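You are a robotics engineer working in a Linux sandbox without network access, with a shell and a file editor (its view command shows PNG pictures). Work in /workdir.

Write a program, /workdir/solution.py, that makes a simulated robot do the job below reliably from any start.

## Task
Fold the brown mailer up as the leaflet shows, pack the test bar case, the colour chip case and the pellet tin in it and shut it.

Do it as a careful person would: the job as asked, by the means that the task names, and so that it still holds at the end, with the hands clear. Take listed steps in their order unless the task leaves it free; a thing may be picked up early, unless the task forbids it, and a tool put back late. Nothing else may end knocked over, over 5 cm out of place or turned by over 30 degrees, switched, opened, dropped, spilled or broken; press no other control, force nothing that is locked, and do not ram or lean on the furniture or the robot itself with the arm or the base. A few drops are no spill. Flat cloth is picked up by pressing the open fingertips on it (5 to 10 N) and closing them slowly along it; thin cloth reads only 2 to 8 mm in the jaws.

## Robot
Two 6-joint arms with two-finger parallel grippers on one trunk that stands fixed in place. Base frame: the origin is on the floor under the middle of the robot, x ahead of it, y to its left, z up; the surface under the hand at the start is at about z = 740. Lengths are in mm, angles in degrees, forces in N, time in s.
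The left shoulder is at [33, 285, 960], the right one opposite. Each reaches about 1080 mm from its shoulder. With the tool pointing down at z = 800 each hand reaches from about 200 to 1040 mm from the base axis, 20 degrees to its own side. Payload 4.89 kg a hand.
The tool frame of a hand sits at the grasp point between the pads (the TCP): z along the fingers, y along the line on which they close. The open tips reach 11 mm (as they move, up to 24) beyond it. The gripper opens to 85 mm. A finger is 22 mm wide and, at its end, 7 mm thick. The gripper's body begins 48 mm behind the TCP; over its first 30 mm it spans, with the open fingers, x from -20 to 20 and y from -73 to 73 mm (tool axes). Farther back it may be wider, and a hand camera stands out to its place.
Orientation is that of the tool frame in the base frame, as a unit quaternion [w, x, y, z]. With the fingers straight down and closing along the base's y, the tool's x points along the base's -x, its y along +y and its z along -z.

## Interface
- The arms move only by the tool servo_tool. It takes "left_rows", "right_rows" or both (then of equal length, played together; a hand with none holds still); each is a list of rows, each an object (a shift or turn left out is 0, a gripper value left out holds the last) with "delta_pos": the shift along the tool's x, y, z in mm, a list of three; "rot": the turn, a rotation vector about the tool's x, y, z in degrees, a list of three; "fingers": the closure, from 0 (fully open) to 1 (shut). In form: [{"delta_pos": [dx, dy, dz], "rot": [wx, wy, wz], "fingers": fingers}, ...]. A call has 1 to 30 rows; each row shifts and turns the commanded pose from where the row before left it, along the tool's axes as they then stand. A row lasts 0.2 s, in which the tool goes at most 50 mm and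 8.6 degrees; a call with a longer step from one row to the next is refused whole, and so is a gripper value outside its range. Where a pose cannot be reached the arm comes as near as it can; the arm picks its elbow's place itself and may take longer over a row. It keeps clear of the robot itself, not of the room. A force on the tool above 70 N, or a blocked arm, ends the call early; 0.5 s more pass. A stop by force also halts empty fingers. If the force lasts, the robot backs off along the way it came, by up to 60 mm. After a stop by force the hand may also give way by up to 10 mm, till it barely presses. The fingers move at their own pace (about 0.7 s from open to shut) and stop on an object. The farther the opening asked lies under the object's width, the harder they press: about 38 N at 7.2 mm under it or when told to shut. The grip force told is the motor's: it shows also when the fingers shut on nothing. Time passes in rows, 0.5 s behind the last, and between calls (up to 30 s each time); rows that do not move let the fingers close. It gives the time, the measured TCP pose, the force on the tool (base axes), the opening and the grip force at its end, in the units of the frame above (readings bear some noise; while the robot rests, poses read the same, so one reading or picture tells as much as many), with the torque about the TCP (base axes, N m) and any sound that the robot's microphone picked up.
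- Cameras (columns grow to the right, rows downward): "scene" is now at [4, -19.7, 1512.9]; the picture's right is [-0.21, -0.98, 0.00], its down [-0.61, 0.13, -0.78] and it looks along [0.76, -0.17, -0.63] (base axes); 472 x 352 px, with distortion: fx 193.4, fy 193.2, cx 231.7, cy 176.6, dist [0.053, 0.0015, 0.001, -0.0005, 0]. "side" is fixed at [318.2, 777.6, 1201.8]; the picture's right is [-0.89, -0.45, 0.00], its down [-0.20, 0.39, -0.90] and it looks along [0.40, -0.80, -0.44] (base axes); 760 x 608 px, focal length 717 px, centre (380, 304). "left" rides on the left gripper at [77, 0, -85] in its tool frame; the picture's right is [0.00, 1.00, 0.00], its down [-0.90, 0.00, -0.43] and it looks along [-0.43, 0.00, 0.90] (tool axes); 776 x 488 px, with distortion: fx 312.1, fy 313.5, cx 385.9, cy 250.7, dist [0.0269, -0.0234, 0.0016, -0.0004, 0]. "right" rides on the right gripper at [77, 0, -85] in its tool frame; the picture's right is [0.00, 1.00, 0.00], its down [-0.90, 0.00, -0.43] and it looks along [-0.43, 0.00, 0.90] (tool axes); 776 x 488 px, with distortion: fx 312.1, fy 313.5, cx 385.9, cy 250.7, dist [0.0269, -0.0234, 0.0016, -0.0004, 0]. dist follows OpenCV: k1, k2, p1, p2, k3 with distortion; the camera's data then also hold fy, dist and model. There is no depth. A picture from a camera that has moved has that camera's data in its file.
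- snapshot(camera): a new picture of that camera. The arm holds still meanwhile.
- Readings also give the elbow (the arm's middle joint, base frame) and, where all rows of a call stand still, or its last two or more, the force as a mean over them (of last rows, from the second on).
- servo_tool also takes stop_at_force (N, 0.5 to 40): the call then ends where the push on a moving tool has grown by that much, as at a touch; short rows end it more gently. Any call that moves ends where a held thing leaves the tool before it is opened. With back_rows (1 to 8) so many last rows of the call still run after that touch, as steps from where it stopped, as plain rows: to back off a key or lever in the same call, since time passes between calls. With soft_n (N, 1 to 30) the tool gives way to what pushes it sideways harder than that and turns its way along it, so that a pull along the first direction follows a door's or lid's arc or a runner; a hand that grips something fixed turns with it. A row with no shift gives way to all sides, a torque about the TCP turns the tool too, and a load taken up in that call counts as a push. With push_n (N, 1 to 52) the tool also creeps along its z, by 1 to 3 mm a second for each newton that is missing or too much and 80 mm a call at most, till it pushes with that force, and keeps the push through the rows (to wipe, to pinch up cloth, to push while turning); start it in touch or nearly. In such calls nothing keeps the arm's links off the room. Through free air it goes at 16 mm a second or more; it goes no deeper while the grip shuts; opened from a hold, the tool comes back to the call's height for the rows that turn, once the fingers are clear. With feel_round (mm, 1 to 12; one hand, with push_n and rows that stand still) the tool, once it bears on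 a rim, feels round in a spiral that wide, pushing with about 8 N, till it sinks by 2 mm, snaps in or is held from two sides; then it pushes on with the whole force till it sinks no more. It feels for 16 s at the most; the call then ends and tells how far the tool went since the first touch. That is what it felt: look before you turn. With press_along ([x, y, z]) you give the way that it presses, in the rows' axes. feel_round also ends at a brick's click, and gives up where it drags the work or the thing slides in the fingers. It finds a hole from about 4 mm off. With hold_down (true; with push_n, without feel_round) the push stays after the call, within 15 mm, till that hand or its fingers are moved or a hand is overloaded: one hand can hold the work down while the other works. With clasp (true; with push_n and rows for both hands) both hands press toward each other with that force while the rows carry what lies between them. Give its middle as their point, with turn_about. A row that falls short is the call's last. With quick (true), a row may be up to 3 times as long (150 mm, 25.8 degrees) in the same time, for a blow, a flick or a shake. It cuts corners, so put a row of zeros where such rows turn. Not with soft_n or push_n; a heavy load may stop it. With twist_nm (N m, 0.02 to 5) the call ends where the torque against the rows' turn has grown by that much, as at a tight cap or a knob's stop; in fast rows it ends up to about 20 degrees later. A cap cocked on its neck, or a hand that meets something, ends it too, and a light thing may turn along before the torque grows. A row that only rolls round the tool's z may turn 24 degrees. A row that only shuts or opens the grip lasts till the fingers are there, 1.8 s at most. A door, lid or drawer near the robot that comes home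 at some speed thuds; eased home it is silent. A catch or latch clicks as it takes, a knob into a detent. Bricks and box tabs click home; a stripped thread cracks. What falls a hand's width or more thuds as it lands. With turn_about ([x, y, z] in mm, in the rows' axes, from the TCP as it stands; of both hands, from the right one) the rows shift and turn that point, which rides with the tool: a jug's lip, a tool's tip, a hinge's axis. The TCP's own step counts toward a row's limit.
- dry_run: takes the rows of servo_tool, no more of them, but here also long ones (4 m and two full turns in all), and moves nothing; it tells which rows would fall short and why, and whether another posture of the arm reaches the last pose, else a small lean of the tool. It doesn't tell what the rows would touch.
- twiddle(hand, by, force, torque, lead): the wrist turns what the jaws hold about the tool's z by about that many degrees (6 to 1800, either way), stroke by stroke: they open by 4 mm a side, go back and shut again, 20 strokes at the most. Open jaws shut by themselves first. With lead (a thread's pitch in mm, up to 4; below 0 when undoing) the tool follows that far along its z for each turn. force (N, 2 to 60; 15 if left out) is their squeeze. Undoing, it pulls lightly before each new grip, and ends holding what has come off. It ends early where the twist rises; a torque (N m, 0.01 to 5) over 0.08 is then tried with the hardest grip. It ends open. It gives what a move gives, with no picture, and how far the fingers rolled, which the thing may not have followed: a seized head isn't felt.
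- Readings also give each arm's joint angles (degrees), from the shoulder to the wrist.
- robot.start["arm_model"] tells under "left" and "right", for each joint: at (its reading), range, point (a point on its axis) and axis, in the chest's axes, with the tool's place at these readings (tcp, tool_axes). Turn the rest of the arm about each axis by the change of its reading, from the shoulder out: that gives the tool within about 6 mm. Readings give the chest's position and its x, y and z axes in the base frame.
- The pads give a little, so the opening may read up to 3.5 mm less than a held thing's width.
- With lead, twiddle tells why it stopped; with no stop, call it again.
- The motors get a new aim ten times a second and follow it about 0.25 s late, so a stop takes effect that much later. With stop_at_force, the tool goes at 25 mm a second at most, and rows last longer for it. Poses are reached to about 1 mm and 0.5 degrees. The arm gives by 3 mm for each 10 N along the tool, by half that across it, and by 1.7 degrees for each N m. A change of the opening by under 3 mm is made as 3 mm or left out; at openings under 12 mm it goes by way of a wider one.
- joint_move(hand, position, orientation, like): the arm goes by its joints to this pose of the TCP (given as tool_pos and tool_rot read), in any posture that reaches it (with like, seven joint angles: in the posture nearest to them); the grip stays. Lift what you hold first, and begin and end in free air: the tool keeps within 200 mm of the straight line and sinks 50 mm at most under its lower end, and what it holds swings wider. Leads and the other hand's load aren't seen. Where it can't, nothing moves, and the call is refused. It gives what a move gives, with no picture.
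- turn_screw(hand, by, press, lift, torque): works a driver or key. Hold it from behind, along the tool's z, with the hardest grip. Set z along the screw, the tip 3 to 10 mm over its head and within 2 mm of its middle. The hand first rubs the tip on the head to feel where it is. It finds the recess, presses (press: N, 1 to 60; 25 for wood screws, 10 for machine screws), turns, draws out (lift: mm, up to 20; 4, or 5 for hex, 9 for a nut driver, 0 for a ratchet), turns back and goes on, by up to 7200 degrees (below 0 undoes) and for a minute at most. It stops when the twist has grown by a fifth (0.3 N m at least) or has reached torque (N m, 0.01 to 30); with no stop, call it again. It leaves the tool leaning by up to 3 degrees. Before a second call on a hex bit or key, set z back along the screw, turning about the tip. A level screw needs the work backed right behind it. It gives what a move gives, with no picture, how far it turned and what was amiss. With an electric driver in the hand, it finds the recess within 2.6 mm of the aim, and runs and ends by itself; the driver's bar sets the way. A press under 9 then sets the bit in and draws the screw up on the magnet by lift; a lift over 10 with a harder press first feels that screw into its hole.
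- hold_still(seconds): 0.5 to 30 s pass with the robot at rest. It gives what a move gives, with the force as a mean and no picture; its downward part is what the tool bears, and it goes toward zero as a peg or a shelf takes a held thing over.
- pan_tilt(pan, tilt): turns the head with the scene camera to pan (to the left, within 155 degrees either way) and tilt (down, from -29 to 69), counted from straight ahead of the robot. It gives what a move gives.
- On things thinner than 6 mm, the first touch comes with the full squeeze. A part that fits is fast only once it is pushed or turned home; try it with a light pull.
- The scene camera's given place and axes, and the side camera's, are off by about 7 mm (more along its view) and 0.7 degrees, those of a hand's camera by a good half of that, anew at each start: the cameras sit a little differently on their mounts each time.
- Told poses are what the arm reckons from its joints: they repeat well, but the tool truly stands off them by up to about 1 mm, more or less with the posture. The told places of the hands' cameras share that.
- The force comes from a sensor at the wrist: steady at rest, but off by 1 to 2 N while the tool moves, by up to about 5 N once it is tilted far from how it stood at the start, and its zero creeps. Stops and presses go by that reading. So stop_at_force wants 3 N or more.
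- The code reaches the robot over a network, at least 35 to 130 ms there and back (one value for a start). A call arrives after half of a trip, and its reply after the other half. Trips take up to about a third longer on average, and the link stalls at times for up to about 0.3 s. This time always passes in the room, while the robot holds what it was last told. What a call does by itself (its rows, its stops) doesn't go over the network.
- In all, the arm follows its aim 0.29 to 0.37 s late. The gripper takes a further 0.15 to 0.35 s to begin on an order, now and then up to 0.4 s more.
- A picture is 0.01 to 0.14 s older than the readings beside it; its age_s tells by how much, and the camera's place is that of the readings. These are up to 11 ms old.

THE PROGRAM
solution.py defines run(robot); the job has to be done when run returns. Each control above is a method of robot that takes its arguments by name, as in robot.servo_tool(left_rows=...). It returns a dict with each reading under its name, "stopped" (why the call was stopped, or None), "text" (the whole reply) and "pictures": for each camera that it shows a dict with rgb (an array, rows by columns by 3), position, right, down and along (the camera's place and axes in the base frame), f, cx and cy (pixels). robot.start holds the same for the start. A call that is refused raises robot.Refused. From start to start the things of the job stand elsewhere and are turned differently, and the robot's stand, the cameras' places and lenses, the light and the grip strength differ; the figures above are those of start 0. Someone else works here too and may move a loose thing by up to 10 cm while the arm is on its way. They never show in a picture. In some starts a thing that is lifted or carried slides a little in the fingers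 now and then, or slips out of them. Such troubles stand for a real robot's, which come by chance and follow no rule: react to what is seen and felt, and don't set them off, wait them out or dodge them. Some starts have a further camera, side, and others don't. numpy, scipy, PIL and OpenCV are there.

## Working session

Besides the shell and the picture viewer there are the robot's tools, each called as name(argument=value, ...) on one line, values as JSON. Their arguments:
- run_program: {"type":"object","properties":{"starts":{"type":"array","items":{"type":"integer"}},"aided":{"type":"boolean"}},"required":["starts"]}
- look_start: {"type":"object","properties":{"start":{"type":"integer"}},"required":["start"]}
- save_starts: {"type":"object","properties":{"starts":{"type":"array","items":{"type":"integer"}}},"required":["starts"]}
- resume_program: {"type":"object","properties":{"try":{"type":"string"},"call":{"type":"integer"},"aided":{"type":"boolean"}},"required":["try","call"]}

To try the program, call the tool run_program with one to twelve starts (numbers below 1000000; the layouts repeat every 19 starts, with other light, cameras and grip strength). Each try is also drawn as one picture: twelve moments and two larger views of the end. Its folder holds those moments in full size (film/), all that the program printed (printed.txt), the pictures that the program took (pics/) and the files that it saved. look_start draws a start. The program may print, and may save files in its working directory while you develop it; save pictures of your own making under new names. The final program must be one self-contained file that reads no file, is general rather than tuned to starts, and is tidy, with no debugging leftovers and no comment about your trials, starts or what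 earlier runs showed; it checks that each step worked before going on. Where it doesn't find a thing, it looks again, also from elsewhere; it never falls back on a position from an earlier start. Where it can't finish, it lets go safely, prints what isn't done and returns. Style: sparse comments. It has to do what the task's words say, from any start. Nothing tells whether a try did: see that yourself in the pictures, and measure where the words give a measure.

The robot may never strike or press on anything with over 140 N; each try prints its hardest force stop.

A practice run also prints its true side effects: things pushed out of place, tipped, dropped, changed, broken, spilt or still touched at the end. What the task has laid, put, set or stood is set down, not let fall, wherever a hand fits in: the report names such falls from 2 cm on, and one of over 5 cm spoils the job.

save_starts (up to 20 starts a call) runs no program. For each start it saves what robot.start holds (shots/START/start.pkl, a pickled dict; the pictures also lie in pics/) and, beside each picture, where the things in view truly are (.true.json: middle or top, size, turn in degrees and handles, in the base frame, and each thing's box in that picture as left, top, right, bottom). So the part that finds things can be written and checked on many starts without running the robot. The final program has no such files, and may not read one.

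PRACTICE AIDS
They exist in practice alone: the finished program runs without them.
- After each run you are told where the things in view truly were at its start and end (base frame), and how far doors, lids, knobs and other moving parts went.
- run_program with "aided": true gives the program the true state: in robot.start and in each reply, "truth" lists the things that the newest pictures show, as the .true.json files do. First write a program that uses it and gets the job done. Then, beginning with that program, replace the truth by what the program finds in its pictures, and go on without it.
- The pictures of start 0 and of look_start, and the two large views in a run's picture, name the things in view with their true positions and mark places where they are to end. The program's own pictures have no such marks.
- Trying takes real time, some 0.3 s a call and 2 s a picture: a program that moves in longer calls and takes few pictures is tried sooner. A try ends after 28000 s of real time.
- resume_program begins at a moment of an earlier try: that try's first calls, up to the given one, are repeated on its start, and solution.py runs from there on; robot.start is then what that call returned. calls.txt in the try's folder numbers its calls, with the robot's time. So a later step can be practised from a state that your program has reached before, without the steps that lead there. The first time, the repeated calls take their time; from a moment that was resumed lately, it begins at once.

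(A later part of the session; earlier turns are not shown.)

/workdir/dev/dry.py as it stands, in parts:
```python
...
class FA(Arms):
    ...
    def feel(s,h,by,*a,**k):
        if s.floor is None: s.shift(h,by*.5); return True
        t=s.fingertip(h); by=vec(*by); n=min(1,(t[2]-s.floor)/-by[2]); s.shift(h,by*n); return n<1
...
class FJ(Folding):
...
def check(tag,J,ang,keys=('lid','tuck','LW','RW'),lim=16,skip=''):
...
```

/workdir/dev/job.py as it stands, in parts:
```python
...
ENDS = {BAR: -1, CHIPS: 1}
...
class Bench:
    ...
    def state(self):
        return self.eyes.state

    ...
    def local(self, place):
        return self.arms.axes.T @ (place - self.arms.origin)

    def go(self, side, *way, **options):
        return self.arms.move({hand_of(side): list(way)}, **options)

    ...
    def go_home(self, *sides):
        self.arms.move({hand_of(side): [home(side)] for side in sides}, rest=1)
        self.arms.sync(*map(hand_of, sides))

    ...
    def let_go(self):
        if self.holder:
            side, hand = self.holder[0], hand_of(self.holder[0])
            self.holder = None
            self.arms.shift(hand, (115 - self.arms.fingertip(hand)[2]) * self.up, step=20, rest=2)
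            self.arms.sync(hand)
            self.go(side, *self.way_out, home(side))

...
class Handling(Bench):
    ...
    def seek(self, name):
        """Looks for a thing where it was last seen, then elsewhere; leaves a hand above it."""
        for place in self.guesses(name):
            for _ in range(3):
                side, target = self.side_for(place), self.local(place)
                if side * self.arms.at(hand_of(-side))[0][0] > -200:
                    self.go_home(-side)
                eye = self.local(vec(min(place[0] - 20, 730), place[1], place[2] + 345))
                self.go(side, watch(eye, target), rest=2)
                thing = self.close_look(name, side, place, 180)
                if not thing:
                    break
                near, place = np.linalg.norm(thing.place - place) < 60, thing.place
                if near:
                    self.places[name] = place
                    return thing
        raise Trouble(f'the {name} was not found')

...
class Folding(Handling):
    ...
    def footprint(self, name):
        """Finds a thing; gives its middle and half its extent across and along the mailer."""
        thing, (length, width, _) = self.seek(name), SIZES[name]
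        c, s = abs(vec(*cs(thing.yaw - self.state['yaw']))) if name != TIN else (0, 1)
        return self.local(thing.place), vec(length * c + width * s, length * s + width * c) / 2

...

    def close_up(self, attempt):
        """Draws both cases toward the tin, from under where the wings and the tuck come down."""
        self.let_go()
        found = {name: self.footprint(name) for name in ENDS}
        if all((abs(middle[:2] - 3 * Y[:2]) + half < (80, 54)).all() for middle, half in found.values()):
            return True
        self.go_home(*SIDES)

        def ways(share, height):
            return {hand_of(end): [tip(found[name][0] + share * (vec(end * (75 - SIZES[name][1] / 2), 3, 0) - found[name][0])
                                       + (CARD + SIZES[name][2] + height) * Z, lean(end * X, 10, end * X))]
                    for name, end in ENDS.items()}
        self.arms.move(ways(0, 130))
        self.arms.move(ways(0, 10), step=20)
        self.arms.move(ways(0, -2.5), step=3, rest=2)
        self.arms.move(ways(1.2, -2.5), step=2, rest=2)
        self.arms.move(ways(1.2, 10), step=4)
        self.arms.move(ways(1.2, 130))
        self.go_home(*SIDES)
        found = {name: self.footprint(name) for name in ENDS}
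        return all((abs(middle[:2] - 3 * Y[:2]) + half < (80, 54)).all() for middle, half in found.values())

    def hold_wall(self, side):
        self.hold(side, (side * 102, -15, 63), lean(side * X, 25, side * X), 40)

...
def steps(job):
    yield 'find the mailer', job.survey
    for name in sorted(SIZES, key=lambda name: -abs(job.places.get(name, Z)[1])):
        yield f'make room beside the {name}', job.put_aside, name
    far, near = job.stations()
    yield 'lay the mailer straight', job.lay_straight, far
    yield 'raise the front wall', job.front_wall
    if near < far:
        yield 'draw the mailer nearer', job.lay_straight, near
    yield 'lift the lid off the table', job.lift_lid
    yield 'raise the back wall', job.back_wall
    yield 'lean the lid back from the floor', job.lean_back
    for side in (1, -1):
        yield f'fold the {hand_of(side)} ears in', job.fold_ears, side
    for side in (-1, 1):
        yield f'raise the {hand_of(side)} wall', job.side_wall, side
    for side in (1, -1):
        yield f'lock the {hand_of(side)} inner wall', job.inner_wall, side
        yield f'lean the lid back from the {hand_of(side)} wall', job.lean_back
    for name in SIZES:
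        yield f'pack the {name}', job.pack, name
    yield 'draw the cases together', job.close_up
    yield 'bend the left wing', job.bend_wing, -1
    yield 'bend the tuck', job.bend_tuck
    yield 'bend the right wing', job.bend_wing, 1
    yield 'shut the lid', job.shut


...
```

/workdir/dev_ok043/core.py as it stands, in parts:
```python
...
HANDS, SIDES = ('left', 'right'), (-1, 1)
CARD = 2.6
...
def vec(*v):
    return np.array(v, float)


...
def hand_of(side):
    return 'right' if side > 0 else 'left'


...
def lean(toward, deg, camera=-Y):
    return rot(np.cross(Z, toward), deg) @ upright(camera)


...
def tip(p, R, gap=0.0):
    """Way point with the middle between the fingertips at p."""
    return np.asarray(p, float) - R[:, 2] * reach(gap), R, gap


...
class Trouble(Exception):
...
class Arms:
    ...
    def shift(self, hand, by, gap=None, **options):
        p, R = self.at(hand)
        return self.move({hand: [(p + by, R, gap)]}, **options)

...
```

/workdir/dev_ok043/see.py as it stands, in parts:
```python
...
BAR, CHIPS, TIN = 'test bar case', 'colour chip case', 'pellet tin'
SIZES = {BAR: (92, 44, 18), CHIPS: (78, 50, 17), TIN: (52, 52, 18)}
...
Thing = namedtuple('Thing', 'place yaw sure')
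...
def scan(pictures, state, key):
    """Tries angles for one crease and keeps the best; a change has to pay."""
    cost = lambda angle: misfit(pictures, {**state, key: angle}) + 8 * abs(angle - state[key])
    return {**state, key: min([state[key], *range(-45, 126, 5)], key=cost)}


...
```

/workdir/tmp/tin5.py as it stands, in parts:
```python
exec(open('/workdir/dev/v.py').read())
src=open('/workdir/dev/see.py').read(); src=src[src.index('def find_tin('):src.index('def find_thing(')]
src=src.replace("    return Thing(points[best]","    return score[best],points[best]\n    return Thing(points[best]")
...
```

```bash
cd /workdir && python3 - <<'E'
s=open('dev/job.py').read()
a=s.index("    def close_up(self, attempt):"); b=s.index("    def hold_wall(self, side):")
s=s[:a]+'''    def draw_in(self, name, attempt):
        """Drags a case toward the tin by its top, from under where the wings and the tuck come down."""
        end, (_, width, height) = ENDS[name], SIZES[name]
        R, goal = lean((-end * 0.5, -1, 0), 12), vec(end * (75 - width / 2), 3, 0)
        for _ in range(3):
            middle, half = self.footprint(name)
            if (abs(middle[:2] - (0, 3)) + half < (80, 54)).all():
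                return True
            start, top = self.arms.origin + self.arms.axes @ middle, (CARD + height) * Z
            self.go_home(*SIDES)
            self.hold_wall(-end)
            start = self.local(start)
            self.go(end, *(tip(start + top + d, R) for d in ((0, -50, 220), 70 * Z, 12 * Z)), step=25)
            if not self.arms.feel(hand_of(end), -20 * Z, 5, 2):
                raise Trouble(f'the {name} was not felt')
            self.arms.shift(hand_of(end), 1.2 * (goal - start) * (1, 1, 0) - Z, step=2, rest=2)
            self.go(end, *(tip(goal + top + d, R) for d in (12 * Z, 70 * Z, (0, -50, 220))), step=15)

'''+s[b:]
s=s.replace("""    yield 'draw the cases together', job.close_up
""","""    for name in ENDS:
        yield f'draw the {name} in', job.draw_in, name
""")
s=s.replace('''        """Looks for a thing where it was last seen, then elsewhere; leaves a hand above it."""
''','''        """Looks for a thing where it was last seen, then elsewhere; leaves a hand above it."""
        self.let_go()
''')
open('dev/job.py','w').write(s)
s=open('dev/see.py').read()
s=s.replace("min([state[key], *range(-45, 126, 5)], key=cost)","min([state[key], *range(-45, 91 if key == 'lid' else 126, 5)], key=cost)")
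open('dev/see.py','w').write(s)
E
cat > tmp/d4.py <<'E'
exec(open('/workdir/dev/dry.py').read())
B={n+k:x for n in 'LR' for k,x in (('FE',90),('BE',90),('O',90),('T',92),('I',87))}
A={'F':90,'B':89,'lid':0,**B}
for name in ENDS:
  for u in (0,4):
    J=FJ(back=89,lid=0); J.seek=lambda n:Thing(vec(-63-u if n==BAR else 60+u,3,0),90,True)
    J.draw_in(name,0); check('draw',J,A,None,14)
E
OMP_NUM_THREADS=1 python3 tmp/d4.py
```

```text
draw hands 80 {'r.RO:p': (-0.4, (101, -14, 63)), 'r.RT:p': (-0.5, (101, -14, 63)), 'r.RW:f': (10.4, (101, -14, 63)), 'r.RI:p': (2.2, (101, -14, 63)), 'r.RFE:p': (5.8, (101, -14, 63)), 'r.RO:f': (5.4, (101, -14, 63)), 'r.RT:f': (6.0, (101, -14, 63)), 'r.RFE:f': (10.6, (101, -14, 63)), 'r.RI:f': (9.4, (101, -14, 63)), 'l.LT:f': (3.5, (-62, 3, 22)), 'l.LI:f': (3.5, (-62, 3, 22)), 'l.LO:f': (7.7, (-62, 3, 22)), 'l.LFE:f': (10.7, (-62, 3, 22))}
draw hands 80 {'r.RO:p': (-0.4, (101, -14, 63)), 'r.RT:p': (-0.5, (101, -14, 63)), 'r.RW:f': (10.4, (101, -14, 63)), 'r.RI:p': (2.2, (101, -14, 63)), 'r.RFE:p': (5.8, (101, -14, 63)), 'r.RO:f': (5.4, (101, -14, 63)), 'r.RT:f': (6.0, (101, -14, 63)), 'r.RFE:f': (10.6, (101, -14, 63)), 'r.RI:f': (9.4, (101, -14, 63)), 'l.LT:f': (1.9, (-66, 3, 22)), 'l.LI:f': (1.9, (-66, 3, 22)), 'l.LO:f': (4.3, (-66, 3, 22)), 'l.LFE:f': (9.3, (-66, 3, 22))}
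draw hands 77 {'l.LO:p': (-0.4, (-101, -14, 63)), 'l.LT:p': (-0.5, (-101, -14, 63)), 'l.LW:f': (10.3, (-106, -15, 68)), 'l.LI:p': (2.2, (-101, -14, 63)), 'l.LFE:p': (5.8, (-101, -14, 63)), 'l.LO:f': (5.4, (-101, -14, 63)), 'l.LT:f': (6.0, (-101, -14, 63)), 'l.LFE:f': (10.6, (-101, -14, 63)), 'l.LI:f': (9.4, (-101, -14, 63)), 'r.RT:f': (4.3, (60, 3, 21)), 'r.RI:f': (4.3, (60, 3, 21)), 'r.RO:f': (10.2, (60, 3, 21)), 'r.RFE:f': (11.5, (60, 3, 21))}
draw hands 76 {'l.LO:p': (-0.4, (-101, -14, 63)), 'l.LT:p': (-0.5, (-101, -14, 63)), 'l.LW:f': (10.3, (-106, -15, 68)), 'l.LI:p': (2.2, (-101, -14, 63)), 'l.LFE:p': (5.8, (-101, -14, 63)), 'l.LO:f': (5.4, (-101, -14, 63)), 'l.LT:f': (6.0, (-101, -14, 63)), 'l.LFE:f': (10.6, (-101, -14, 63)), 'l.LI:f': (9.4, (-101, -14, 63)), 'r.RI:f': (2.4, (63, 3, 21)), 'r.RO:f': (6.4, (63, 3, 21)), 'r.RT:f': (2.4, (63, 3, 21)), 'r.RFE:f': (9.5, (63, 3, 21))}
```

```bash
cd /workdir && python3 - <<'E'
s=open('dev/job.py').read()
s=s.replace("R, goal = lean((-end * 0.5, -1, 0), 12), vec(end * (75 - width / 2), 3, 0)","R, goal = lean((-end, -1, 0), 15), vec(end * (75 - width / 2), 3, 0)")
s=s.replace("start, top = self.arms.origin + self.arms.axes @ middle, (CARD + height) * Z","start, top = self.arms.origin + self.arms.axes @ middle, vec(-end * 2, 0, CARD + height)")
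open('dev/job.py','w').write(s)
E
OMP_NUM_THREADS=1 python3 tmp/d4.py | sed 's/{.*\(.[lr]\.[LR][TI]:f.: ([0-9.]*, (-\?[56]\)/\1/' | cut -c1-400; ./B from='044_start20:pack the test bar'
```

```text
draw hands 69 'l.LI:f': (9.1, (-61, 3, 22))}
draw hands 68 'l.LI:f': (6.6, (-65, 3, 22)), 'l.LFE:f': (13.6, (-65, 3, 22)), 'l.LO:f': (10.9, (-65, 3, 22))}
draw hands 66 'r.RI:f': (11.0, (57, 2, 21))}
draw hands 69 'r.RI:f': (7.7, (62, 3, 21)), 'r.RO:f': (13.2, (62, 3, 21))}
pack the test bar case call 308
```

resume_program(try="044_start20", call=308, aided=true)

```text
start 20: the program ran to its end; ended at 1118 s after 152 calls; force stops 0; side effects: none; picture: runs/045_start20/film.png
truly, at the start (base frame, mm): brown mailer middle [780.0, 50.0, 742.0], turned 138.0 degrees; test bar case middle [644.0, 333.0, 749.0], turned -128.0 degrees; brown mailer inside top [777.0, 47.0, 743.0], turned 138.0 degrees; colour chip case middle [790.0, 301.0, 748.0], turned -125.0 degrees; pellet tin middle [684.0, -355.0, 749.0], turned -7.0 degrees; brown mailer left lid wing middle [747.0, -154.0, 742.0], turned to 0.0 degrees (shut 90.0, open 0.0); brown mailer tuck flap middle [610.0, -142.0, 742.0], turned to -0.0 degrees (shut 90.0, open 0.0); brown mailer lid middle [664.0, -80.0, 742.0], turned to 0.0 degrees (shut 90.0, open 0.0); brown mailer right inner wall middle [631.0, 182.0, 741.0], turned to 0.0 degrees (shut 90.0, open 0.0); brown mailer left back ear middle [812.0, -94.0, 741.0], turned to 0.0 degrees (shut 90.0, open 0.0); brown mailer right wall top middle [657.0, 160.0, 741.0], turned to 0.0 degrees (shut 90.0, open 0.0); brown mailer back wall middle [722.0, -16.0, 741.0], turned to 0.0 degrees (shut 90.0, open 0.0); brown mailer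 right outer wall middle [683.0, 137.0, 742.0], turned to -0.0 degrees (shut 90.0, open 0.0); brown mailer right front ear middle [748.0, 195.0, 742.0], turned to -0.0 degrees (shut 90.0, open 0.0); brown mailer right lid wing middle [582.0, -7.0, 742.0], turned to 0.0 degrees (shut 90.0, open 0.0); brown mailer right back ear middle [633.0, 65.0, 741.0], turned to 0.0 degrees (shut 90.0, open 0.0)
truly, at the end (base frame, mm): brown mailer middle [628.0, 0.0, 741.0], turned -91.0 degrees; test bar case middle [632.0, 50.0, 752.0], turned -180.0 degrees; brown mailer inside top [632.0, 0.0, 743.0], turned -91.0 degrees; colour chip case middle [631.0, -48.0, 751.0], turned 179.0 degrees; pellet tin middle [627.0, 3.0, 752.0], turned -52.0 degrees; brown mailer right wall top middle [627.0, -95.0, 805.0], turned to 88.3 degrees (shut 90.0, open 0.0); brown mailer left wall top middle [628.0, 95.0, 804.0], turned to 91.8 degrees (shut 90.0, open 0.0); brown mailer right lid wing middle [628.0, -87.0, 779.0], turned to 89.3 degrees (shut 90.0, open 0.0); brown mailer right back ear middle [657.0, -96.0, 771.0], turned to 89.5 degrees (shut 90.0, open 0.0); brown mailer right outer wall middle [627.0, -99.0, 773.0], turned to 89.6 degrees (shut 90.0, open 0.0); brown mailer left lid wing middle [629.0, 87.0, 779.0], turned to 89.1 degrees (shut 90.0, open 0.0); brown mailer left back ear middle [659.0, 95.0, 771.0], turned to 89.5 degrees (shut 90.0, open 0.0); brown mailer right inner wall middle [627.0, -92.0, 774.0], turned to 91.0 degrees (shut 90.0, open 0.0); brown mailer left outer wall middle [628.0, 98.0, 773.0], turned to 89.6 degrees (shut 90.0, open 0.0); brown mailer left inner wall middle [628.0, 91.0, 773.0], turned to 87.5 degrees (shut 90.0, open 0.0);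 brown mailer right front ear middle [595.0, -95.0, 772.0], turned to 89.5 degrees (shut 90.0, open 0.0)
truly, parts that move: brown mailer left lid wing turns from 90 (shut) to 0 (open) degrees: 0 at the start, 0 to 154.4 on the way, 89.1 at the end; brown mailer tuck flap turns from 90 (shut) to 0 (open) degrees: -0 at the start, -0.1 to 122.3 on the way, 88.4 at the end; brown mailer lid turns from 90 (shut) to 0 (open) degrees: 0 at the start, -2.4 to 91.2 on the way, 91.2 at the end; brown mailer right inner wall turns from 90 (shut) to 0 (open) degrees: 0 at the start, 0 to 109.4 on the way, 91 at the end; brown mailer left back ear turns from 90 (shut) to 0 (open) degrees: 0 at the start, -42.6 to 150.7 on the way, 89.5 at the end; brown mailer right wall top turns from 90 (shut) to 0 (open) degrees: 0 at the start, -0.2 to 93.6 on the way, 88.3 at the end; brown mailer back wall turns from 90 (shut) to 0 (open) degrees: 0 at the start, 0 to 151.8 on the way, 91.2 at the end; brown mailer right outer wall turns from 90 (shut) to 0 (open) degrees: -0 at the start, -0 to 90.4 on the way, 89.6 at the end
```

```bash
cd /workdir && cat runs/045_start20/log.txt | cut -c1-170
```

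```text
STEP pack the test bar case call 308 t=739
   c 309 servo t=741 r:[ 33.  -23.7 117.9] F=[-0.7  0.3  0.2] o=0.0 
   c 310 servo t=744 r:[270.8 -50.7 232.1] F=[ 0.1 -0.5  0.3] o=39.9 
   c 311 servo t=747 l:[-176.8   51.2  288.1] F=[0.5 0.3 0.4] o=84.7 r:[177.4  51.8 287.7] F=[ 0.4 -0.5  0.7] o=84.7 
  look #313 q=0.85 at=[616.8   1.8 268.3] err=[ 1.8  0.8 -0.7] RBE=84/90
   c 314 servo t=750 r:[270.2 -50.6 232.7] F=[-0.   0.5  0.5] o=39.9 
   c 315 servo t=752 l:[-397.2   62.3  250. ] F=[-0.2  0.2  0.2] o=84.7 
  see 316 test (array([-397.6,   18.7]), np.True_) (array([2.1, 0.8]), -0.7, 749.0, 0)
   c 317 servo t=756 l:[-395.6   17.2  100.7] F=[-0.   0.3  0.4] o=69.9 
  see 318 test (array([-398.7,   18.5]), np.True_) (array([1.9, 1.9]), -0.7, 749.0, 0)
   c 319 servo t=757 l:[-395.4   16.5   46.1] F=[0.1 0.1 0.6] o=69.9 
   c 320 servo t=759 l:[-395.5   17.    21.1] F=[-0.1  0.6  0.7] o=69.9 
   c 321 servo t=761 l:[-394.7   15.7   26.4] F=[-0.2  0.3  0.1] o=44.1 
   c 322 servo t=765 l:[-199.9  -25.6  111.5] F=[ 0.3  0.3 -0.4] o=44.1 
   c 323 servo t=768 l:[-19.5  -1.8 111.2] F=[0.2 0.  0. ] o=44.1 
   c 324 servo t=772 l:[-19.7  -1.2  38. ] F=[ 0.4  0.3 -0.3] o=44.1 
   c 325 servo t=774 l:[-19.7  -0.6  28.4] F=[0.2 0.4 0.5] o=44.1 touch
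   c 326 servo t=776 l:[-19.7  -0.6  28.5] F=[0.1 0.4 0.1] o=51.3 
   c 327 servo t=777 l:[-19.6  -1.   68.1] F=[ 0.3  0.1 -0.3] o=51.3 
   c 328 servo t=779 l:[-19.3 -51.3 279.1] F=[ 0.5  0.6 -0.1] o=51.3 
   c 329 servo t=780 r:[270.2 -50.5 232.6] F=[0.1 0.  0.9] o=39.9 
   c 330 servo t=783 l:[21.7 -1.5 65.3] F=[0.1 0.4 0.2] o=0.0 
   c 331 servo t=787 l:[-14.   -1.5  33.8] F=[-0.   0.2  0.2] o=0.0 
   c 332 servo t=790 l:[-12.7 -54.6 273.4] F=[ 0.5 -0.1 -0.1] o=0.0 
   c 333 servo t=791 l:[-19.7  46.1 248.8] F=[-0.2  0.5  0.1] o=85.1 
  see 334 test (array([-62.7,   2.2]), np.True_) (array([1.8, 1.5]), 0.0, 752.0, 0)
STEP pack the colour chip case call 334 t=791
   c 335 servo t=794 l:[-176.3   50.7  288.3] F=[0.6 0.8 0.2] o=85.1 r:[176.8  52.7 287.3] F=[0.5 0.1 0.6] o=85.1 
  look #337 q=0.86 at=[617.2   2.1 268.6] err=[ 2.2  1.1 -0.4] RBE=84/90
   c 338 servo t=796 r:[269.5 -50.1 233.4] F=[-0.4  0.6  1. ] o=40.3 
   c 339 servo t=798 l:[-358.3  181.6  260.6] F=[ 0.  -0.4 -0.2] o=85.1 
  see 340 colo (array([-360. ,  181.2]), np.True_) (array([2.4, 0.5]), -0.9, 748.0, 0)
   c 341 servo t=802 l:[-357.5  179.6   97.8] F=[-0.1  0.2  0.3] o=76.0 
  see 342 colo (array([-361.1,  180.6]), np.True_) (array([1.8, 1.6]), -0.9, 748.0, 0)
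   c 343 servo t=803 l:[-356.7  178.8   43.3] F=[-0.3  0.3  0.8] o=76.0 
   c 344 servo t=805 l:[-356.9  179.4   18.2] F=[ 0.1  0.6 -0.1] o=76.0 
   c 345 servo t=808 l:[-356.   178.2   25.1] F=[ 0.1  0.5 -0.2] o=50.2 
   c 346 servo t=812 l:[-199.2  -25.6  110.4] F=[ 0.2  0.6 -0.9] o=50.2 
   c 347 servo t=816 l:[ 20.6  -1.2 110.1] F=[-0.1  0.8 -0.6] o=50.2 
   c 348 servo t=819 l:[20.6 -0.4 37.3] F=[ 0.3  0.2 -0.2] o=50.2 
   c 349 servo t=822 l:[20.6 -0.6 26.7] F=[0.3 0.2 0.4] o=50.2 touch
   c 350 servo t=824 l:[20.6 -0.6 26.7] F=[-0.   0.1  0.1] o=57.4 
   c 351 servo t=825 l:[20.8 -0.4 66.6] F=[ 0.2  0.2 -0.1] o=57.4 
   c 352 servo t=827 l:[ 19.5 -50.9 279. ] F=[0.4 0.7 0.1] o=57.4 
   c 353 servo t=830 l:[-270.7  -49.4  233.7] F=[0.4 0.3 0. ] o=39.9 
   c 354 servo t=834 r:[-25.1  -1.4  65.7] F=[-0.5  0.4  1.3] o=0.0 
   c 355 servo t=838 r:[ 7.  -1.3 33.9] F=[-0.4  0.5  0.8] o=0.0 
   c 356 servo t=840 r:[  7.3 -54.8 274.1] F=[0.4 0.6 0.6] o=0.0 
   c 357 servo t=842 r:[ 20.3  46.3 249. ] F=[0.5 0.  0.4] o=85.1 
  see 358 colo (array([58.6,  2.1]), np.True_) (array([0.9, 0.4]), -0.6, 751.0, 0)
STEP pack the pellet tin call 358 t=842
   c 359 servo t=844 l:[-176.8   52.1  288. ] F=[0.5 0.2 0.4] o=85.1 r:[176.7  51.9 288.2] F=[-0.6 -0.3 -0.2] o=85.1 
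  look #361 q=0.83 at=[617.1   1.5 268.6] err=[ 2.1  0.5 -0.4] RBE=84/90
   c 362 servo t=847 l:[-270.6  -49.7  232.6] F=[-0.1  0.8  0.5] o=39.9 
   c 363 servo t=849 r:[381.6 120.7 248.8] F=[0.6 0.  0.7] o=85.1 
  see 364 pell (array([381.6,  76.9]), True) (array([0.7, 0.1]), False, 749.0, 0)
   c 365 servo t=853 r:[380.9  77.5  98.8] F=[0.2 0.  0.7] o=78.3 
  see 366 pell (array([382.8,  76.7]), True) (array([ 0.4, -1.1]), False, 749.0, 0)
   c 367 servo t=854 r:[380.8  77.6  43.8] F=[-0.2  0.2  1.6] o=78.3 
   c 368 servo t=856 r:[380.7  77.1  18. ] F=[0.5 0.7 1.2] o=78.3 
   c 369 servo t=859 r:[380.5  77.1  25.4] F=[ 0.3 -0.7  0.1] o=51.7 
   c 370 servo t=863 r:[199.5 -25.5 110.3] F=[ 0.5  0.1 -0.7] o=51.7 
   c 371 servo t=866 r:[ -3.9  -0.9 110.5] F=[ 1.4 -0.7  0.6] o=51.7 
   c 372 servo t=870 r:[-3.9 -0.7 37.1] F=[ 0.  -0.4  1. ] o=51.7 
   c 373 servo t=871 r:[-3.8 -0.8 28.8] F=[-0.1  0.2  1.7] o=51.7 touch
   c 374 servo t=874 r:[-3.8 -0.9 28.8] F=[-0.1 -0.   1.4] o=58.5 
   c 375 servo t=875 r:[-3.7 -0.8 69. ] F=[ 0.5 -0.2  0. ] o=58.5 
   c 376 servo t=877 r:[ -2.8 -51.2 278.1] F=[0.1 0.  0.2] o=58.5 
   c 377 servo t=879 r:[270.4 -51.2 232.6] F=[-0.6 -0.4  0.9] o=40.3 
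   c 378 servo t=882 l:[ -1.7  43.  248.6] F=[-0.4  0.5 -0.2] o=85.1 
  see 379 pell (array([-3.9,  1.8]), True) (array([2. , 0.4]), False, 752.0, 0)
STEP draw the test bar case in call 379 t=882
   c 380 servo t=885 l:[-62.3  45.5 248.8] F=[-0.   0.4 -0.1] o=85.1 
  see 381 test (array([-64.1,   5.3]), np.True_) (array([1. , 1.4]), 1.0, 752.0, 0)
   c 382 servo t=887 l:[-268.8  -49.6  232.6] F=[-0.   0.5  0. ] o=40.3 r:[269.5 -49.7 232.3] F=[-0.2 -0.   0.3] o=40.3 
   c 383 servo t=891 r:[112.4 -15.8 106.7] F=[-0.3 -0.   0.5] o=0.0 
   c 384 servo t=894 r:[112.5 -15.6  85. ] F=[ 0.1 -0.2  1.6] o=0.0 touch
   c 385 servo t=897 r:[112.4 -15.6  84.2] F=[ 0.3 -8.2 38.5] o=0.0 
   c 386 servo t=900 l:[-177.1   51.3  288.1] F=[0.9 0.5 0.3] o=85.1 
  look #387 q=0.89 at=[619.9   1.9 267.2] err=[ 1.9 -0.1 -0.8] RBE=84/90
   c 388 servo t=905 l:[-56.3  -3.7  56.2] F=[-0.1  0.3  0.3] o=0.0 
   c 389 servo t=907 l:[-55.9  -3.8  46.8] F=[ 0.3 -0.2  2.3] o=0.0 touch
   c 390 servo t=910 l:[-43.8  -1.6  46.8] F=[-2.1 -0.   4.8] o=0.0 
   c 391 servo t=913 l:[-47.3 -53.4 263.7] F=[-0.2  0.5  0.2] o=0.0 
   c 392 servo t=915 r:[111.5 -15.5 119.7] F=[-0.1 -0.8  0.3] o=0.0 
   c 393 servo t=919 r:[270.3 -50.6 232.9] F=[-0.3  0.3  1.3] o=39.9 
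   c 394 servo t=922 l:[-63.4  42.5 249.9] F=[-0.1  0.2  0.2] o=85.1 
  see 395 test (array([-49.9,   4.8]), np.True_) (array([ 2.1, -0.5]), 1.0, 752.0, 0)
STEP draw the colour chip case in call 395 t=922
   c 396 servo t=924 l:[-270.6  -50.4  232.9] F=[0.2 0.5 0.7] o=39.9 
   c 397 servo t=926 r:[ 60.3  43.8 248.8] F=[ 0.7 -0.2  1.3] o=85.1 
  see 398 colo (array([57.4,  3.3]), np.True_) (array([1.4, 0.4]), -0.0, 751.0, 0)
   c 399 servo t=928 l:[-269.9  -49.5  232.5] F=[0.1 0.3 0.2] o=39.9 r:[270.4 -50.6 232.4] F=[-0.1  0.3  0.8] o=39.9 
   c 400 servo t=933 l:[-112.1  -15.2  107.7] F=[0.5 0.8 0.5] o=0.0 
   c 401 servo t=936 l:[-112.5  -15.4   85.7] F=[1.1 0.8 1. ] o=0.0 touch
   c 402 servo t=939 l:[-112.2  -15.4   84.7] F=[ -0.  -10.1  40.5] o=0.0 
   c 403 servo t=942 r:[175.9  51.5 288.2] F=[ 0.1 -0.1  0.1] o=85.1 
  look #404 q=0.87 at=[620.8   3.5 267.5] err=[ 1.8  1.5 -0.5] 
   c 405 servo t=946 r:[53.3 -3.2 54.4] F=[-0.3  0.1  0.9] o=0.0 
   c 406 servo t=948 r:[53.2 -3.3 45.7] F=[ 0.2 -0.9  3. ] o=0.0 touch
   c 407 servo t=951 r:[43.2 -1.5 45.8] F=[2.  0.9 3.3] o=0.0 
   c 408 servo t=955 r:[ 44.3 -51.2 262.8] F=[-0.8  0.3  0. ] o=0.0 
   c 409 servo t=956 l:[-109.6  -15.2  120.4] F=[ 1.1  0.2 -0.1] o=0.0 
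   c 410 servo t=960 l:[-270.2  -50.4  232. ] F=[0.1 0.9 0. ] o=39.9 
   c 411 servo t=963 r:[ 59.9  46.6 249.2] F=[0.1 0.  0.5] o=84.7 
  see 412 colo (array([48.6,  4.7]), np.True_) (array([1.3, 0.7]), -0.0, 751.0, 0)
STEP bend the left wing call 412 t=963
   c 413 servo t=968 r:[112.7 -14.5 106.8] F=[-0.2 -0.3  0.6] o=0.0 
   c 414 servo t=971 r:[112.8 -14.   86.2] F=[ 0.3 -0.4  1.4] o=0.0 touch
   c 415 servo t=974 r:[112.2 -13.9  85.2] F=[ 2.2 -8.  40.3] o=0.0 
   c 416 servo t=977 l:[-176.9   51.1  288.1] F=[1.1 0.5 0.4] o=85.1 
  look #417 q=0.81 at=[621.2   2.2 267.3] err=[ 1.2  0.2 -0.7] RBE=83/90
   c 418 servo t=984 l:[-110.4   24.5  114. ] F=[-1.   2.2  0.4] o=0.0  left wing=88
   c 419 servo t=986 l:[-84.2  31.7 114.2] F=[0.2 0.4 0.3] o=0.0  left wing=154
   c 420 hold_ t=993 l:[-84.3  31.8 114.1] F=[0.3 0.6 0.1] o=0.0 r:[111.9 -12.8  85. ] F=[ 1.5 -3.3 39.1] o=0.0  left wing=152
   c 421 servo t=995 l:[-228.    25.8  144. ] F=[2.2 1.9 0.7] o=0.0  left wing=89
   c 422 servo t=999 l:[-176.5   52.2  287.9] F=[0.9 0.5 0.4] o=85.1  left wing=89
  look #423 q=0.77 at=[623.4   1.9 267.3] err=[ 1.4 -0.1 -0.7] LWg=89/89 RBE=83/90
STEP bend the tuck call 423 t=999
   c 424 servo t=1001 r:[110.5 -16.8 119.8] F=[-0.4 -0.1  0.2] o=0.0 
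   c 425 servo t=1005 r:[269.4 -50.3 233.4] F=[-0.4  0.7  0.6] o=39.9 
   c 426 servo t=1011 l:[-112.7  -14.9  107. ] F=[0.8 0.6 0.5] o=0.0 
   c 427 servo t=1014 l:[-112.6  -14.6   85.3] F=[0.6 0.3 0.8] o=0.0 touch
   c 428 servo t=1017 l:[-112.   -14.4   84.4] F=[-0.3 -9.2 38.5] o=0.0 
   c 429 servo t=1020 r:[176.8  51.1 288.9] F=[-0.1 -0.3  0.6] o=85.1 
  look #430 q=0.83 at=[623.3   3.4 267.4] err=[1.3 1.4 0.4] 
   c 431 servo t=1026 r:[ 73.5  59.4 177.4] F=[-0.2 -0.6  1.4] o=70.7  tuck=-0 lid=2
   c 432 servo t=1029 r:[ 81.1  63.7 181.6] F=[-0.  -1.2  0.4] o=17.1  tuck=-0 lid=-1
   c 433 servo t=1033 r:[ 82.6  45.8 176.5] F=[-3.1 -2.3  1.9] o=17.9  tuck=86 lid=5
   c 434 hold_ t=1039 l:[-110.5  -12.3   84.2] F=[ 0.6 -2.2 38.7] o=0.0 r:[ 82.7  46.1 176.9] F=[-2.8 -1.6  2.6] o=17.5  tuck=85 lid=5
  !! STOP 435 stopped in row 4 (right hand): the held thing left the tool; the commanded pose is now the measured one
   c 435 servo t=1041 r:[ 82.1  52.5 180.8] F=[ 0.2 -1.4  2.9] o=17.1 touch tuck=61 lid=2
   c 436 servo t=1043 r:[ 81.8  49.4 174. ] F=[-0.4 -0.4  0.5] o=39.9  tuck=49 lid=3
   c 437 servo t=1045 r:[239.6  49.6 224.8] F=[ 0.1 -0.4  0.6] o=39.9  lid=3 tuck=49
   c 438 servo t=1047 r:[177.   51.4 288. ] F=[-0.5 -0.4  0.2] o=85.1  lid=3 tuck=49
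  look #439 q=0.83 at=[627.9   2.3 268.7] err=[ 1.9  1.3 -0.3] lid=3/3 tuck=50/49
STEP bend the right wing call 439 t=1047
   c 440 servo t=1055 r:[110.4  24.6 114.5] F=[2.8 0.3 0.3] o=0.0  right wing=90
   c 441 servo t=1056 r:[ 84.7  31.5 114. ] F=[ 1.7 -2.1  1. ] o=0.0  right wing=154
   c 442 hold_ t=1063 l:[-112.5  -13.5   83.7] F=[-1.2 -0.9 38.9] o=0.0 r:[ 84.2  31.8 114.4] F=[ 1.  -1.4  0.9] o=0.0  right wing=152
   c 443 servo t=1066 r:[227.9  26.1 144.2] F=[-0.7 -0.9  0.8] o=0.0  right wing=89
   c 444 servo t=1069 r:[176.   51.9 287.6] F=[ 0.3 -0.3  0.7] o=85.1  right wing=89
  look #445 q=0.86 at=[629.3   1.9 269. ] err=[1.3 1.9 0. ] RWg=88/89
STEP shut the lid call 445 t=1069
   c 446 servo t=1072 r:[270.2 -49.6 233.7] F=[-0.7  0.3  1.2] o=40.3  lid=2 tuck=48
   c 447 servo t=1077 r:[  0.2  54.6 252.8] F=[-0.8  1.   1. ] o=50.5  tuck=48 lid=2
   c 448 servo t=1084 r:[  0.8 -25.3 128.7] F=[-0.4 -2.   5.7] o=52.4  tuck=122 lid=42
   c 449 servo t=1087 r:[  0.8 -30.1 104.4] F=[ 1.1 -1.4  5.3] o=50.9  tuck=117 lid=58
   c 450 servo t=1088 r:[  0.5 -33.   99.9] F=[-0.4 -0.6  5.4] o=51.3  tuck=105 lid=68
   c 451 servo t=1090 r:[  0.9 -34.5  96.1] F=[-1.1  2.3  4.5] o=50.5  lid=78 tuck=100
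   c 452 servo t=1092 r:[  0.2 -37.   90.1] F=[0.3 2.4 4.1] o=50.5  lid=86 tuck=94
   c 453 servo t=1094 r:[ -0.  -37.4  85.6] F=[ 0.3  2.  10. ] o=50.5  lid=91 tuck=88
   c 454 hold_ t=1104 l:[-113.  -14.   83.] F=[-0.6 -0.1 38.1] o=0.0 r:[  0.1 -37.9  85.7] F=[ 0.4  1.7 10. ] o=50.5  lid=91 tuck=88
   c 455 servo t=1107 r:[  0.6 -38.3 141.9] F=[-0.3 -0.2  0.7] o=50.2  lid=91 tuck=88
   c 456 servo t=1109 l:[-110.9  -17.   119.8] F=[1.  0.5 0.7] o=0.0  lid=91 tuck=88
   c 457 servo t=1113 l:[-269.9  -49.5  233. ] F=[-0.   0.5  0. ] o=39.9  lid=91 tuck=88
   c 458 servo t=1118 l:[-176.8   51.6  288. ] F=[1.  0.4 0.5] o=85.1 r:[177.   53.  287.3] F=[ 0.1 -0.6  0.8] o=85.1 
  look #460 q=0.89 at=[629.3   1.1 269. ] err=[1.3 1.1 0. ] lid=93 tuck=89 RBE=84/90
The mailer is folded, packed and shut.
END t=1118 real=574
```

View /workdir/runs/045_start20/film.png

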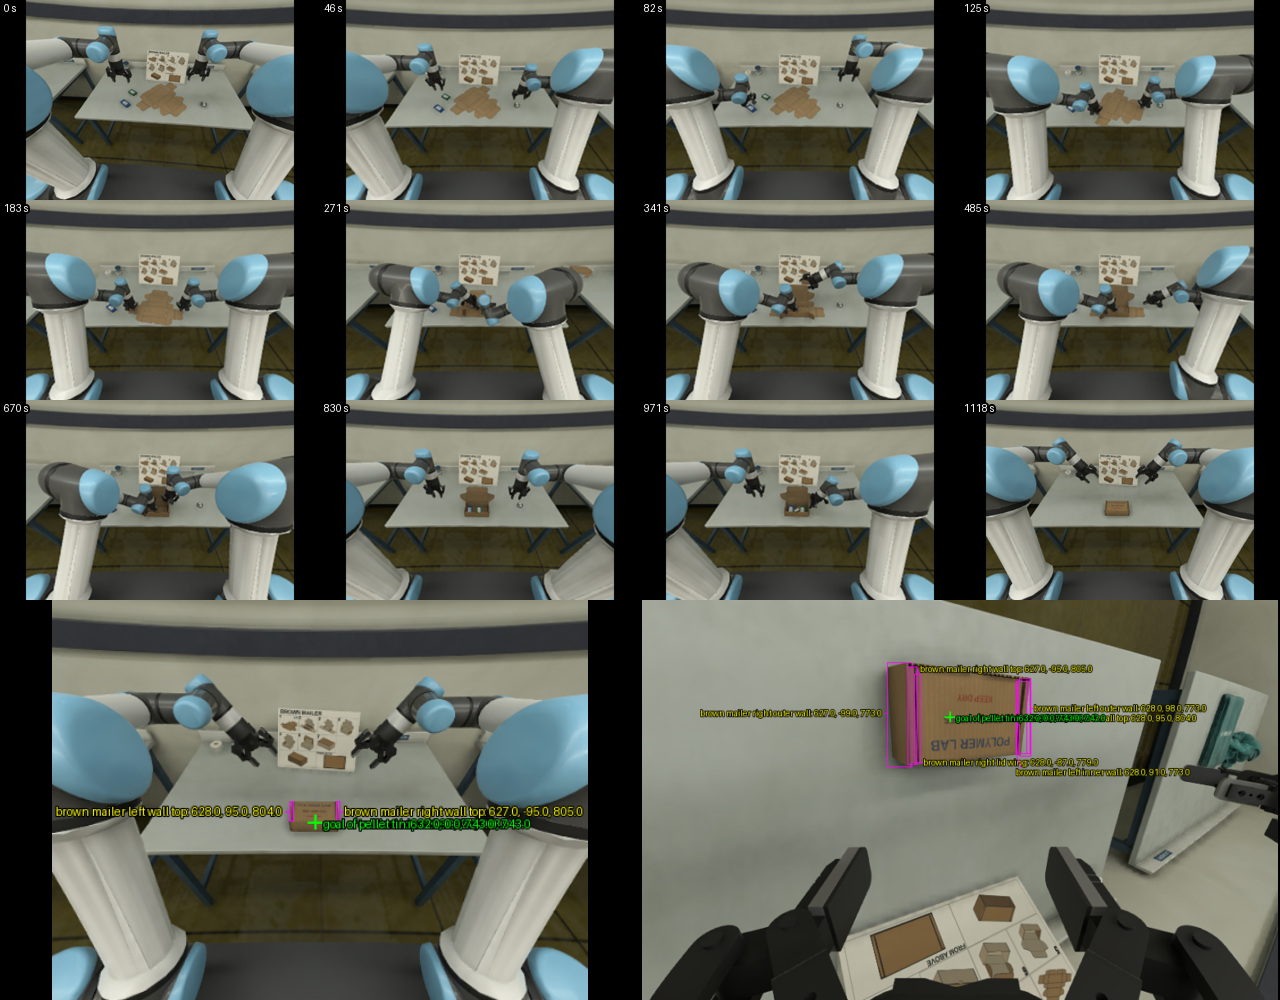

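```bash
cd /workdir && sed -i 's/self.arms.shift(hand_of(end), 1.2 \* (goal - start) \* (1, 1, 0) - Z, step=2, rest=2)/self.arms.shift(hand_of(end), (goal - start) * (1, 1, 0) - Z, step=2, rest=2)/' dev/job.py && grep -n "goal - start" dev/job.py; grep -l "slipped" runs/*/log.txt; grep -h "moved\|squarely\|slipped" runs/04*/log.txt runs/03[5-9]*/log.txt | sort | uniq -c; ./B; cp -r dev dev_ok045
```

```text
291:        steps = max(2, int(np.linalg.norm(goal - start) / 15))
661:            self.arms.shift(hand_of(end), (goal - start) * (1, 1, 0) - Z, step=2, rest=2)
      3 make room beside the colour chip case: the colour chip case was not gripped squarely
      1 make room beside the pellet tin: the pellet tin was not gripped squarely
      1 pack the pellet tin: the pellet tin was not gripped squarely
      1 pack the test bar case: the test bar case was not gripped squarely
```

run_program(starts=[38,39,40,41,42,43,48,49,50,52,56,57], aided=true)

```text
start 38: the program ran to its end; ended at 993 s after 385 calls; force stops 0; side effects: none; picture: runs/046_start38/film.png
truly, at the start (base frame, mm): brown mailer middle [683.0, -95.0, 741.0], turned -75.0 degrees; test bar case middle [701.0, 358.0, 749.0], turned 173.0 degrees; brown mailer inside top [687.0, -94.0, 743.0], turned -75.0 degrees; colour chip case middle [714.0, 210.0, 748.0], turned 110.0 degrees; pellet tin middle [647.0, -422.0, 749.0], turned -138.0 degrees; brown mailer left inner wall middle [630.0, 97.0, 741.0], turned to 0.0 degrees (shut 90.0, open 0.0); brown mailer left wall top middle [639.0, 64.0, 741.0], turned to 0.0 degrees (shut 90.0, open 0.0); brown mailer left outer wall middle [648.0, 30.0, 741.0], turned to -0.0 degrees (shut 90.0, open 0.0); brown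 mailer right front ear middle [631.0, -234.0, 741.0], turned to -0.0 degrees (shut 90.0, open 0.0); brown mailer left front ear middle [568.0, -3.0, 741.0], turned to -0.0 degrees (shut 90.0, open 0.0); brown mailer left back ear middle [735.0, 43.0, 741.0], turned to 0.0 degrees (shut 90.0, open 0.0); brown mailer front wall middle [598.0, -119.0, 741.0], turned to 0.0 degrees (shut 90.0, open 0.0); brown mailer right outer wall middle [718.0, -221.0, 741.0], turned to -0.0 degrees (shut 90.0, open 0.0); brown mailer right wall top middle [727.0, -254.0, 741.0], turned to 0.0 degrees (shut 90.0, open 0.0); brown mailer right inner wall middle [736.0, -287.0, 741.0], turned to 0.0 degrees (shut 90.0, open 0.0); brown mailer left lid wing middle [822.0, 57.0, 741.0], turned to 0.0 degrees (shut 90.0, open 0.0)
truly, at the end (base frame, mm): brown mailer middle [623.0, -11.0, 741.0], turned -89.0 degrees; test bar case middle [625.0, 41.0, 752.0], turned -178.0 degrees; brown mailer inside top [627.0, -11.0, 743.0], turned -89.0 degrees; colour chip case middle [627.0, -68.0, 751.0], turned -180.0 degrees; pellet tin middle [624.0, -7.0, 752.0], turned 178.0 degrees; brown mailer right wall top middle [625.0, -106.0, 804.0], turned to 91.7 degrees (shut 90.0, open 0.0); brown mailer left wall top middle [621.0, 85.0, 804.0], turned to 91.6 degrees (shut 90.0, open 0.0); brown mailer right lid wing middle [625.0, -97.0, 779.0], turned to 90.5 degrees (shut 90.0, open 0.0); brown mailer right back ear middle [656.0, -105.0, 771.0], turned to 89.5 degrees (shut 90.0, open 0.0); brown mailer right outer wall middle [625.0, -109.0, 773.0], turned to 89.6 degrees (shut 90.0, open 0.0); brown mailer left lid wing middle [622.0, 77.0, 779.0], turned to 89.0 degrees (shut 90.0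, open 0.0); brown mailer left back ear middle [651.0, 85.0, 771.0], turned to 89.5 degrees (shut 90.0, open 0.0); brown mailer right inner wall middle [625.0, -102.0, 773.0], turned to 87.6 degrees (shut 90.0, open 0.0); brown mailer left outer wall middle [621.0, 88.0, 773.0], turned to 89.6 degrees (shut 90.0, open 0.0); brown mailer left inner wall middle [621.0, 81.0, 773.0], turned to 87.7 degrees (shut 90.0, open 0.0); brown mailer right front ear middle [593.0, -106.0, 772.0], turned to 89.5 degrees (shut 90.0, open 0.0)
truly, parts that move: brown mailer left inner wall turns from 90 (shut) to 0 (open) degrees: 0 at the start, 0 to 109.6 on the way, 87.7 at the end; brown mailer left wall top turns from 90 (shut) to 0 (open) degrees: 0 at the start, -1.5 to 98.2 on the way, 91.6 at the end; brown mailer left outer wall turns from 90 (shut) to 0 (open) degrees: -0 at the start, -0.3 to 90.4 on the way, 89.6 at the end; brown mailer right front ear turns from 90 (shut) to 0 (open) degrees: -0 at the start, -68.1 to 150.2 on the way, 89.5 at the end; brown mailer left front ear turns from 90 (shut) to 0 (open) degrees: -0 at the start, -68.1 to 151.2 on the way, 89.5 at the end; brown mailer left back ear turns from 90 (shut) to 0 (open) degrees: 0 at the start, -44.4 to 148.1 on the way, 89.5 at the end; brown mailer front wall turns from 90 (shut) to 0 (open) degrees: 0 at the start, 0 to 157.9 on the way, 89.2 at the end; brown mailer right outer wall turns from 90 (shut) to 0 (open) degrees: -0 at the start, -0 to 90.4 on the way, 89.6 at the end

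start 39: the program ran to its end; ended at 1125 s after 456 calls; force stops 0; side effects: none; picture: runs/046_start39/film.png
truly, at the start (base frame, mm): brown mailer middle [780.0, 50.0, 742.0], turned 138.0 degrees; test bar case middle [644.0, 333.0, 749.0], turned -128.0 degrees; brown mailer inside top [777.0, 47.0, 743.0], turned 138.0 degrees; colour chip case middle [790.0, 301.0, 748.0], turned -125.0 degrees; pellet tin middle [684.0, -355.0, 749.0], turned -7.0 degrees; brown mailer right inner wall middle [631.0, 182.0, 741.0], turned to 0.0 degrees (shut 90.0, open 0.0); brown mailer tuck flap middle [610.0, -142.0, 742.0], turned to -0.0 degrees (shut 90.0, open 0.0); brown mailer right wall top middle [657.0, 160.0, 741.0], turned to 0.0 degrees (shut 90.0, open 0.0); brown mailer lid middle [664.0, -80.0, 742.0], turned to 0.0 degrees (shut 90.0, open 0.0); brown mailer left lid wing middle [747.0, -154.0, 742.0], turned to 0.0 degrees (shut 90.0, open 0.0); brown mailer right outer wall middle [683.0, 137.0, 742.0], turned to -0.0 degrees (shut 90.0, open 0.0); brown mailer right front ear middle [748.0, 195.0, 742.0], turned to -0.0 degrees (shut 90.0, open 0.0); brown mailer right back ear middle [633.0, 65.0, 741.0], turned to 0.0 degrees (shut 90.0, open 0.0); brown mailer right lid wing middle [582.0, -7.0, 742.0], turned to 0.0 degrees (shut 90.0, open 0.0); brown mailer back wall middle [722.0, -16.0, 741.0], turned to 0.0 degrees (shut 90.0, open 0.0); brown mailer left back ear middle [812.0, -94.0, 741.0], turned to 0.0 degrees (shut 90.0, open 0.0)
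truly, at the end (base frame, mm): brown mailer middle [622.0, 2.0, 741.0], turned -91.0 degrees; test bar case middle [630.0, 64.0, 752.0], turned -179.0 degrees; brown mailer inside top [626.0, 1.0, 743.0], turned -91.0 degrees; colour chip case middle [625.0, -48.0, 751.0], turned 178.0 degrees; pellet tin middle [622.0, 7.0, 752.0], turned -51.0 degrees; brown mailer right wall top middle [620.0, -94.0, 804.0], turned to 92.1 degrees (shut 90.0, open 0.0); brown mailer left wall top middle [625.0, 97.0, 804.0], turned to 92.3 degrees (shut 90.0, open 0.0); brown mailer right lid wing middle [621.0, -86.0, 779.0], turned to 89.0 degrees (shut 90.0, open 0.0); brown mailer right back ear middle [651.0, -94.0, 771.0], turned to 89.5 degrees (shut 90.0, open 0.0); brown mailer left lid wing middle [625.0, 89.0, 779.0], turned to 89.0 degrees (shut 90.0, open 0.0); brown mailer right outer wall middle [620.0, -97.0, 773.0], turned to 89.6 degrees (shut 90.0, open 0.0); brown mailer left back ear middle [656.0, 96.0, 771.0], turned to 89.5 degrees (shut 90.0, open 0.0); brown mailer left outer wall middle [625.0, 100.0, 773.0], turned to 89.6 degrees (shut 90.0, open 0.0); brown mailer right inner wall middle [620.0, -90.0, 773.0], turned to 87.2 degrees (shut 90.0, open 0.0); brown mailer left inner wall middle [625.0, 93.0, 773.0], turned to 87.1 degrees (shut 90.0, open 0.0); brown mailer right front ear middle [588.0, -93.0, 772.0], turned to 89.5 degrees (shut 90.0, open 0.0)
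truly, parts that move: brown mailer right inner wall turns from 90 (shut) to 0 (open) degrees: 0 at the start, 0 to 100.9 on the way, 87.2 at the end; brown mailer tuck flap turns from 90 (shut) to 0 (open) degrees: -0 at the start, -0.1 to 117.4 on the way, 88.4 at the end; brown mailer right wall top turns from 90 (shut) to 0 (open) degrees: 0 at the start, -0.1 to 97.5 on the way, 92.1 at the end; brown mailer lid turns from 90 (shut) to 0 (open) degrees: 0 at the start, -4.1 to 91.2 on the way, 91.2 at the end; brown mailer left lid wing turns from 90 (shut) to 0 (open) degrees: 0 at the start, 0 to 152.7 on the way, 89 at the end; brown mailer right outer wall turns from 90 (shut) to 0 (open) degrees: -0 at the start, -0 to 90.4 on the way, 89.6 at the end; brown mailer right front ear turns from 90 (shut) to 0 (open) degrees: -0 at the start, -61.4 to 148.9 on the way, 89.5 at the end; brown mailer right back ear turns from 90 (shut) to 0 (open) degrees: 0 at the start, -47.9 to 149 on the way, 89.5 at the end

start 40: the program ran to its end; ended at 1163 s after 464 calls; force stops 0; side effects: none; picture: runs/046_start40/film.png
truly, at the start (base frame, mm): brown mailer middle [564.0, -146.0, 741.0], turned 4.0 degrees; test bar case middle [517.0, 247.0, 749.0], turned -177.0 degrees; brown mailer inside top [564.0, -142.0, 743.0], turned 4.0 degrees; colour chip case middle [715.0, 259.0, 748.0], turned 34.0 degrees; pellet tin middle [632.0, -368.0, 749.0], turned 91.0 degrees; brown mailer front wall middle [570.0, -234.0, 741.0], turned to 0.0 degrees (shut 90.0, open 0.0); brown mailer right front ear middle [690.0, -225.0, 741.0], turned to -0.0 degrees (shut 90.0, open 0.0); brown mailer right outer wall middle [694.0, -138.0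, 741.0], turned to -0.0 degrees (shut 90.0, open 0.0); brown mailer left front ear middle [450.0, -241.0, 741.0], turned to -0.0 degrees (shut 90.0, open 0.0); brown mailer right wall top middle [729.0, -135.0, 741.0], turned to 0.0 degrees (shut 90.0, open 0.0); brown mailer tuck flap middle [547.0, 110.0, 741.0], turned to -0.0 degrees (shut 90.0, open 0.0); brown mailer right inner wall middle [763.0, -133.0, 741.0], turned to 0.0 degrees (shut 90.0, open 0.0); brown mailer right lid wing middle [663.0, 35.0, 741.0], turned to 0.0 degrees (shut 90.0, open 0.0); brown mailer left outer wall middle [435.0, -155.0, 741.0], turned to -0.0 degrees (shut 90.0, open 0.0); brown mailer back wall middle [558.0, -58.0, 741.0], turned to -0.0 degrees (shut 90.0, open 0.0); brown mailer right back ear middle [678.0, -52.0, 741.0], turned to 0.0 degrees (shut 90.0, open 0.0)
truly, at the end (base frame, mm): brown mailer middle [553.0, -5.0, 741.0], turned -89.0 degrees; test bar case middle [555.0, 46.0, 752.0], turned -178.0 degrees; brown mailer inside top [557.0, -5.0, 743.0], turned -89.0 degrees; colour chip case middle [557.0, -54.0, 751.0], turned 1.0 degrees; pellet tin middle [555.0, -3.0, 752.0], turned 46.0 degrees; brown mailer right wall top middle [555.0, -100.0, 804.0], turned to 92.2 degrees (shut 90.0, open 0.0); brown mailer left wall top middle [552.0, 90.0, 804.0], turned to 93.0 degrees (shut 90.0, open 0.0); brown mailer right lid wing middle [556.0, -92.0, 779.0], turned to 89.0 degrees (shut 90.0, open 0.0); brown mailer right back ear middle [586.0, -100.0, 771.0], turned to 89.5 degrees (shut 90.0, open 0.0); brown mailer left lid wing middle [553.0, 82.0, 779.0], turned to 89.0 degrees (shut 90.0, open 0.0); brown mailer left back ear middle [582.0,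 91.0, 771.0], turned to 89.5 degrees (shut 90.0, open 0.0); brown mailer right outer wall middle [555.0, -104.0, 773.0], turned to 89.6 degrees (shut 90.0, open 0.0); brown mailer left outer wall middle [551.0, 93.0, 773.0], turned to 89.6 degrees (shut 90.0, open 0.0); brown mailer right inner wall middle [555.0, -96.0, 773.0], turned to 87.1 degrees (shut 90.0, open 0.0); brown mailer left inner wall middle [552.0, 86.0, 773.0], turned to 86.3 degrees (shut 90.0, open 0.0); brown mailer right front ear middle [523.0, -101.0, 772.0], turned to 89.5 degrees (shut 90.0, open 0.0)
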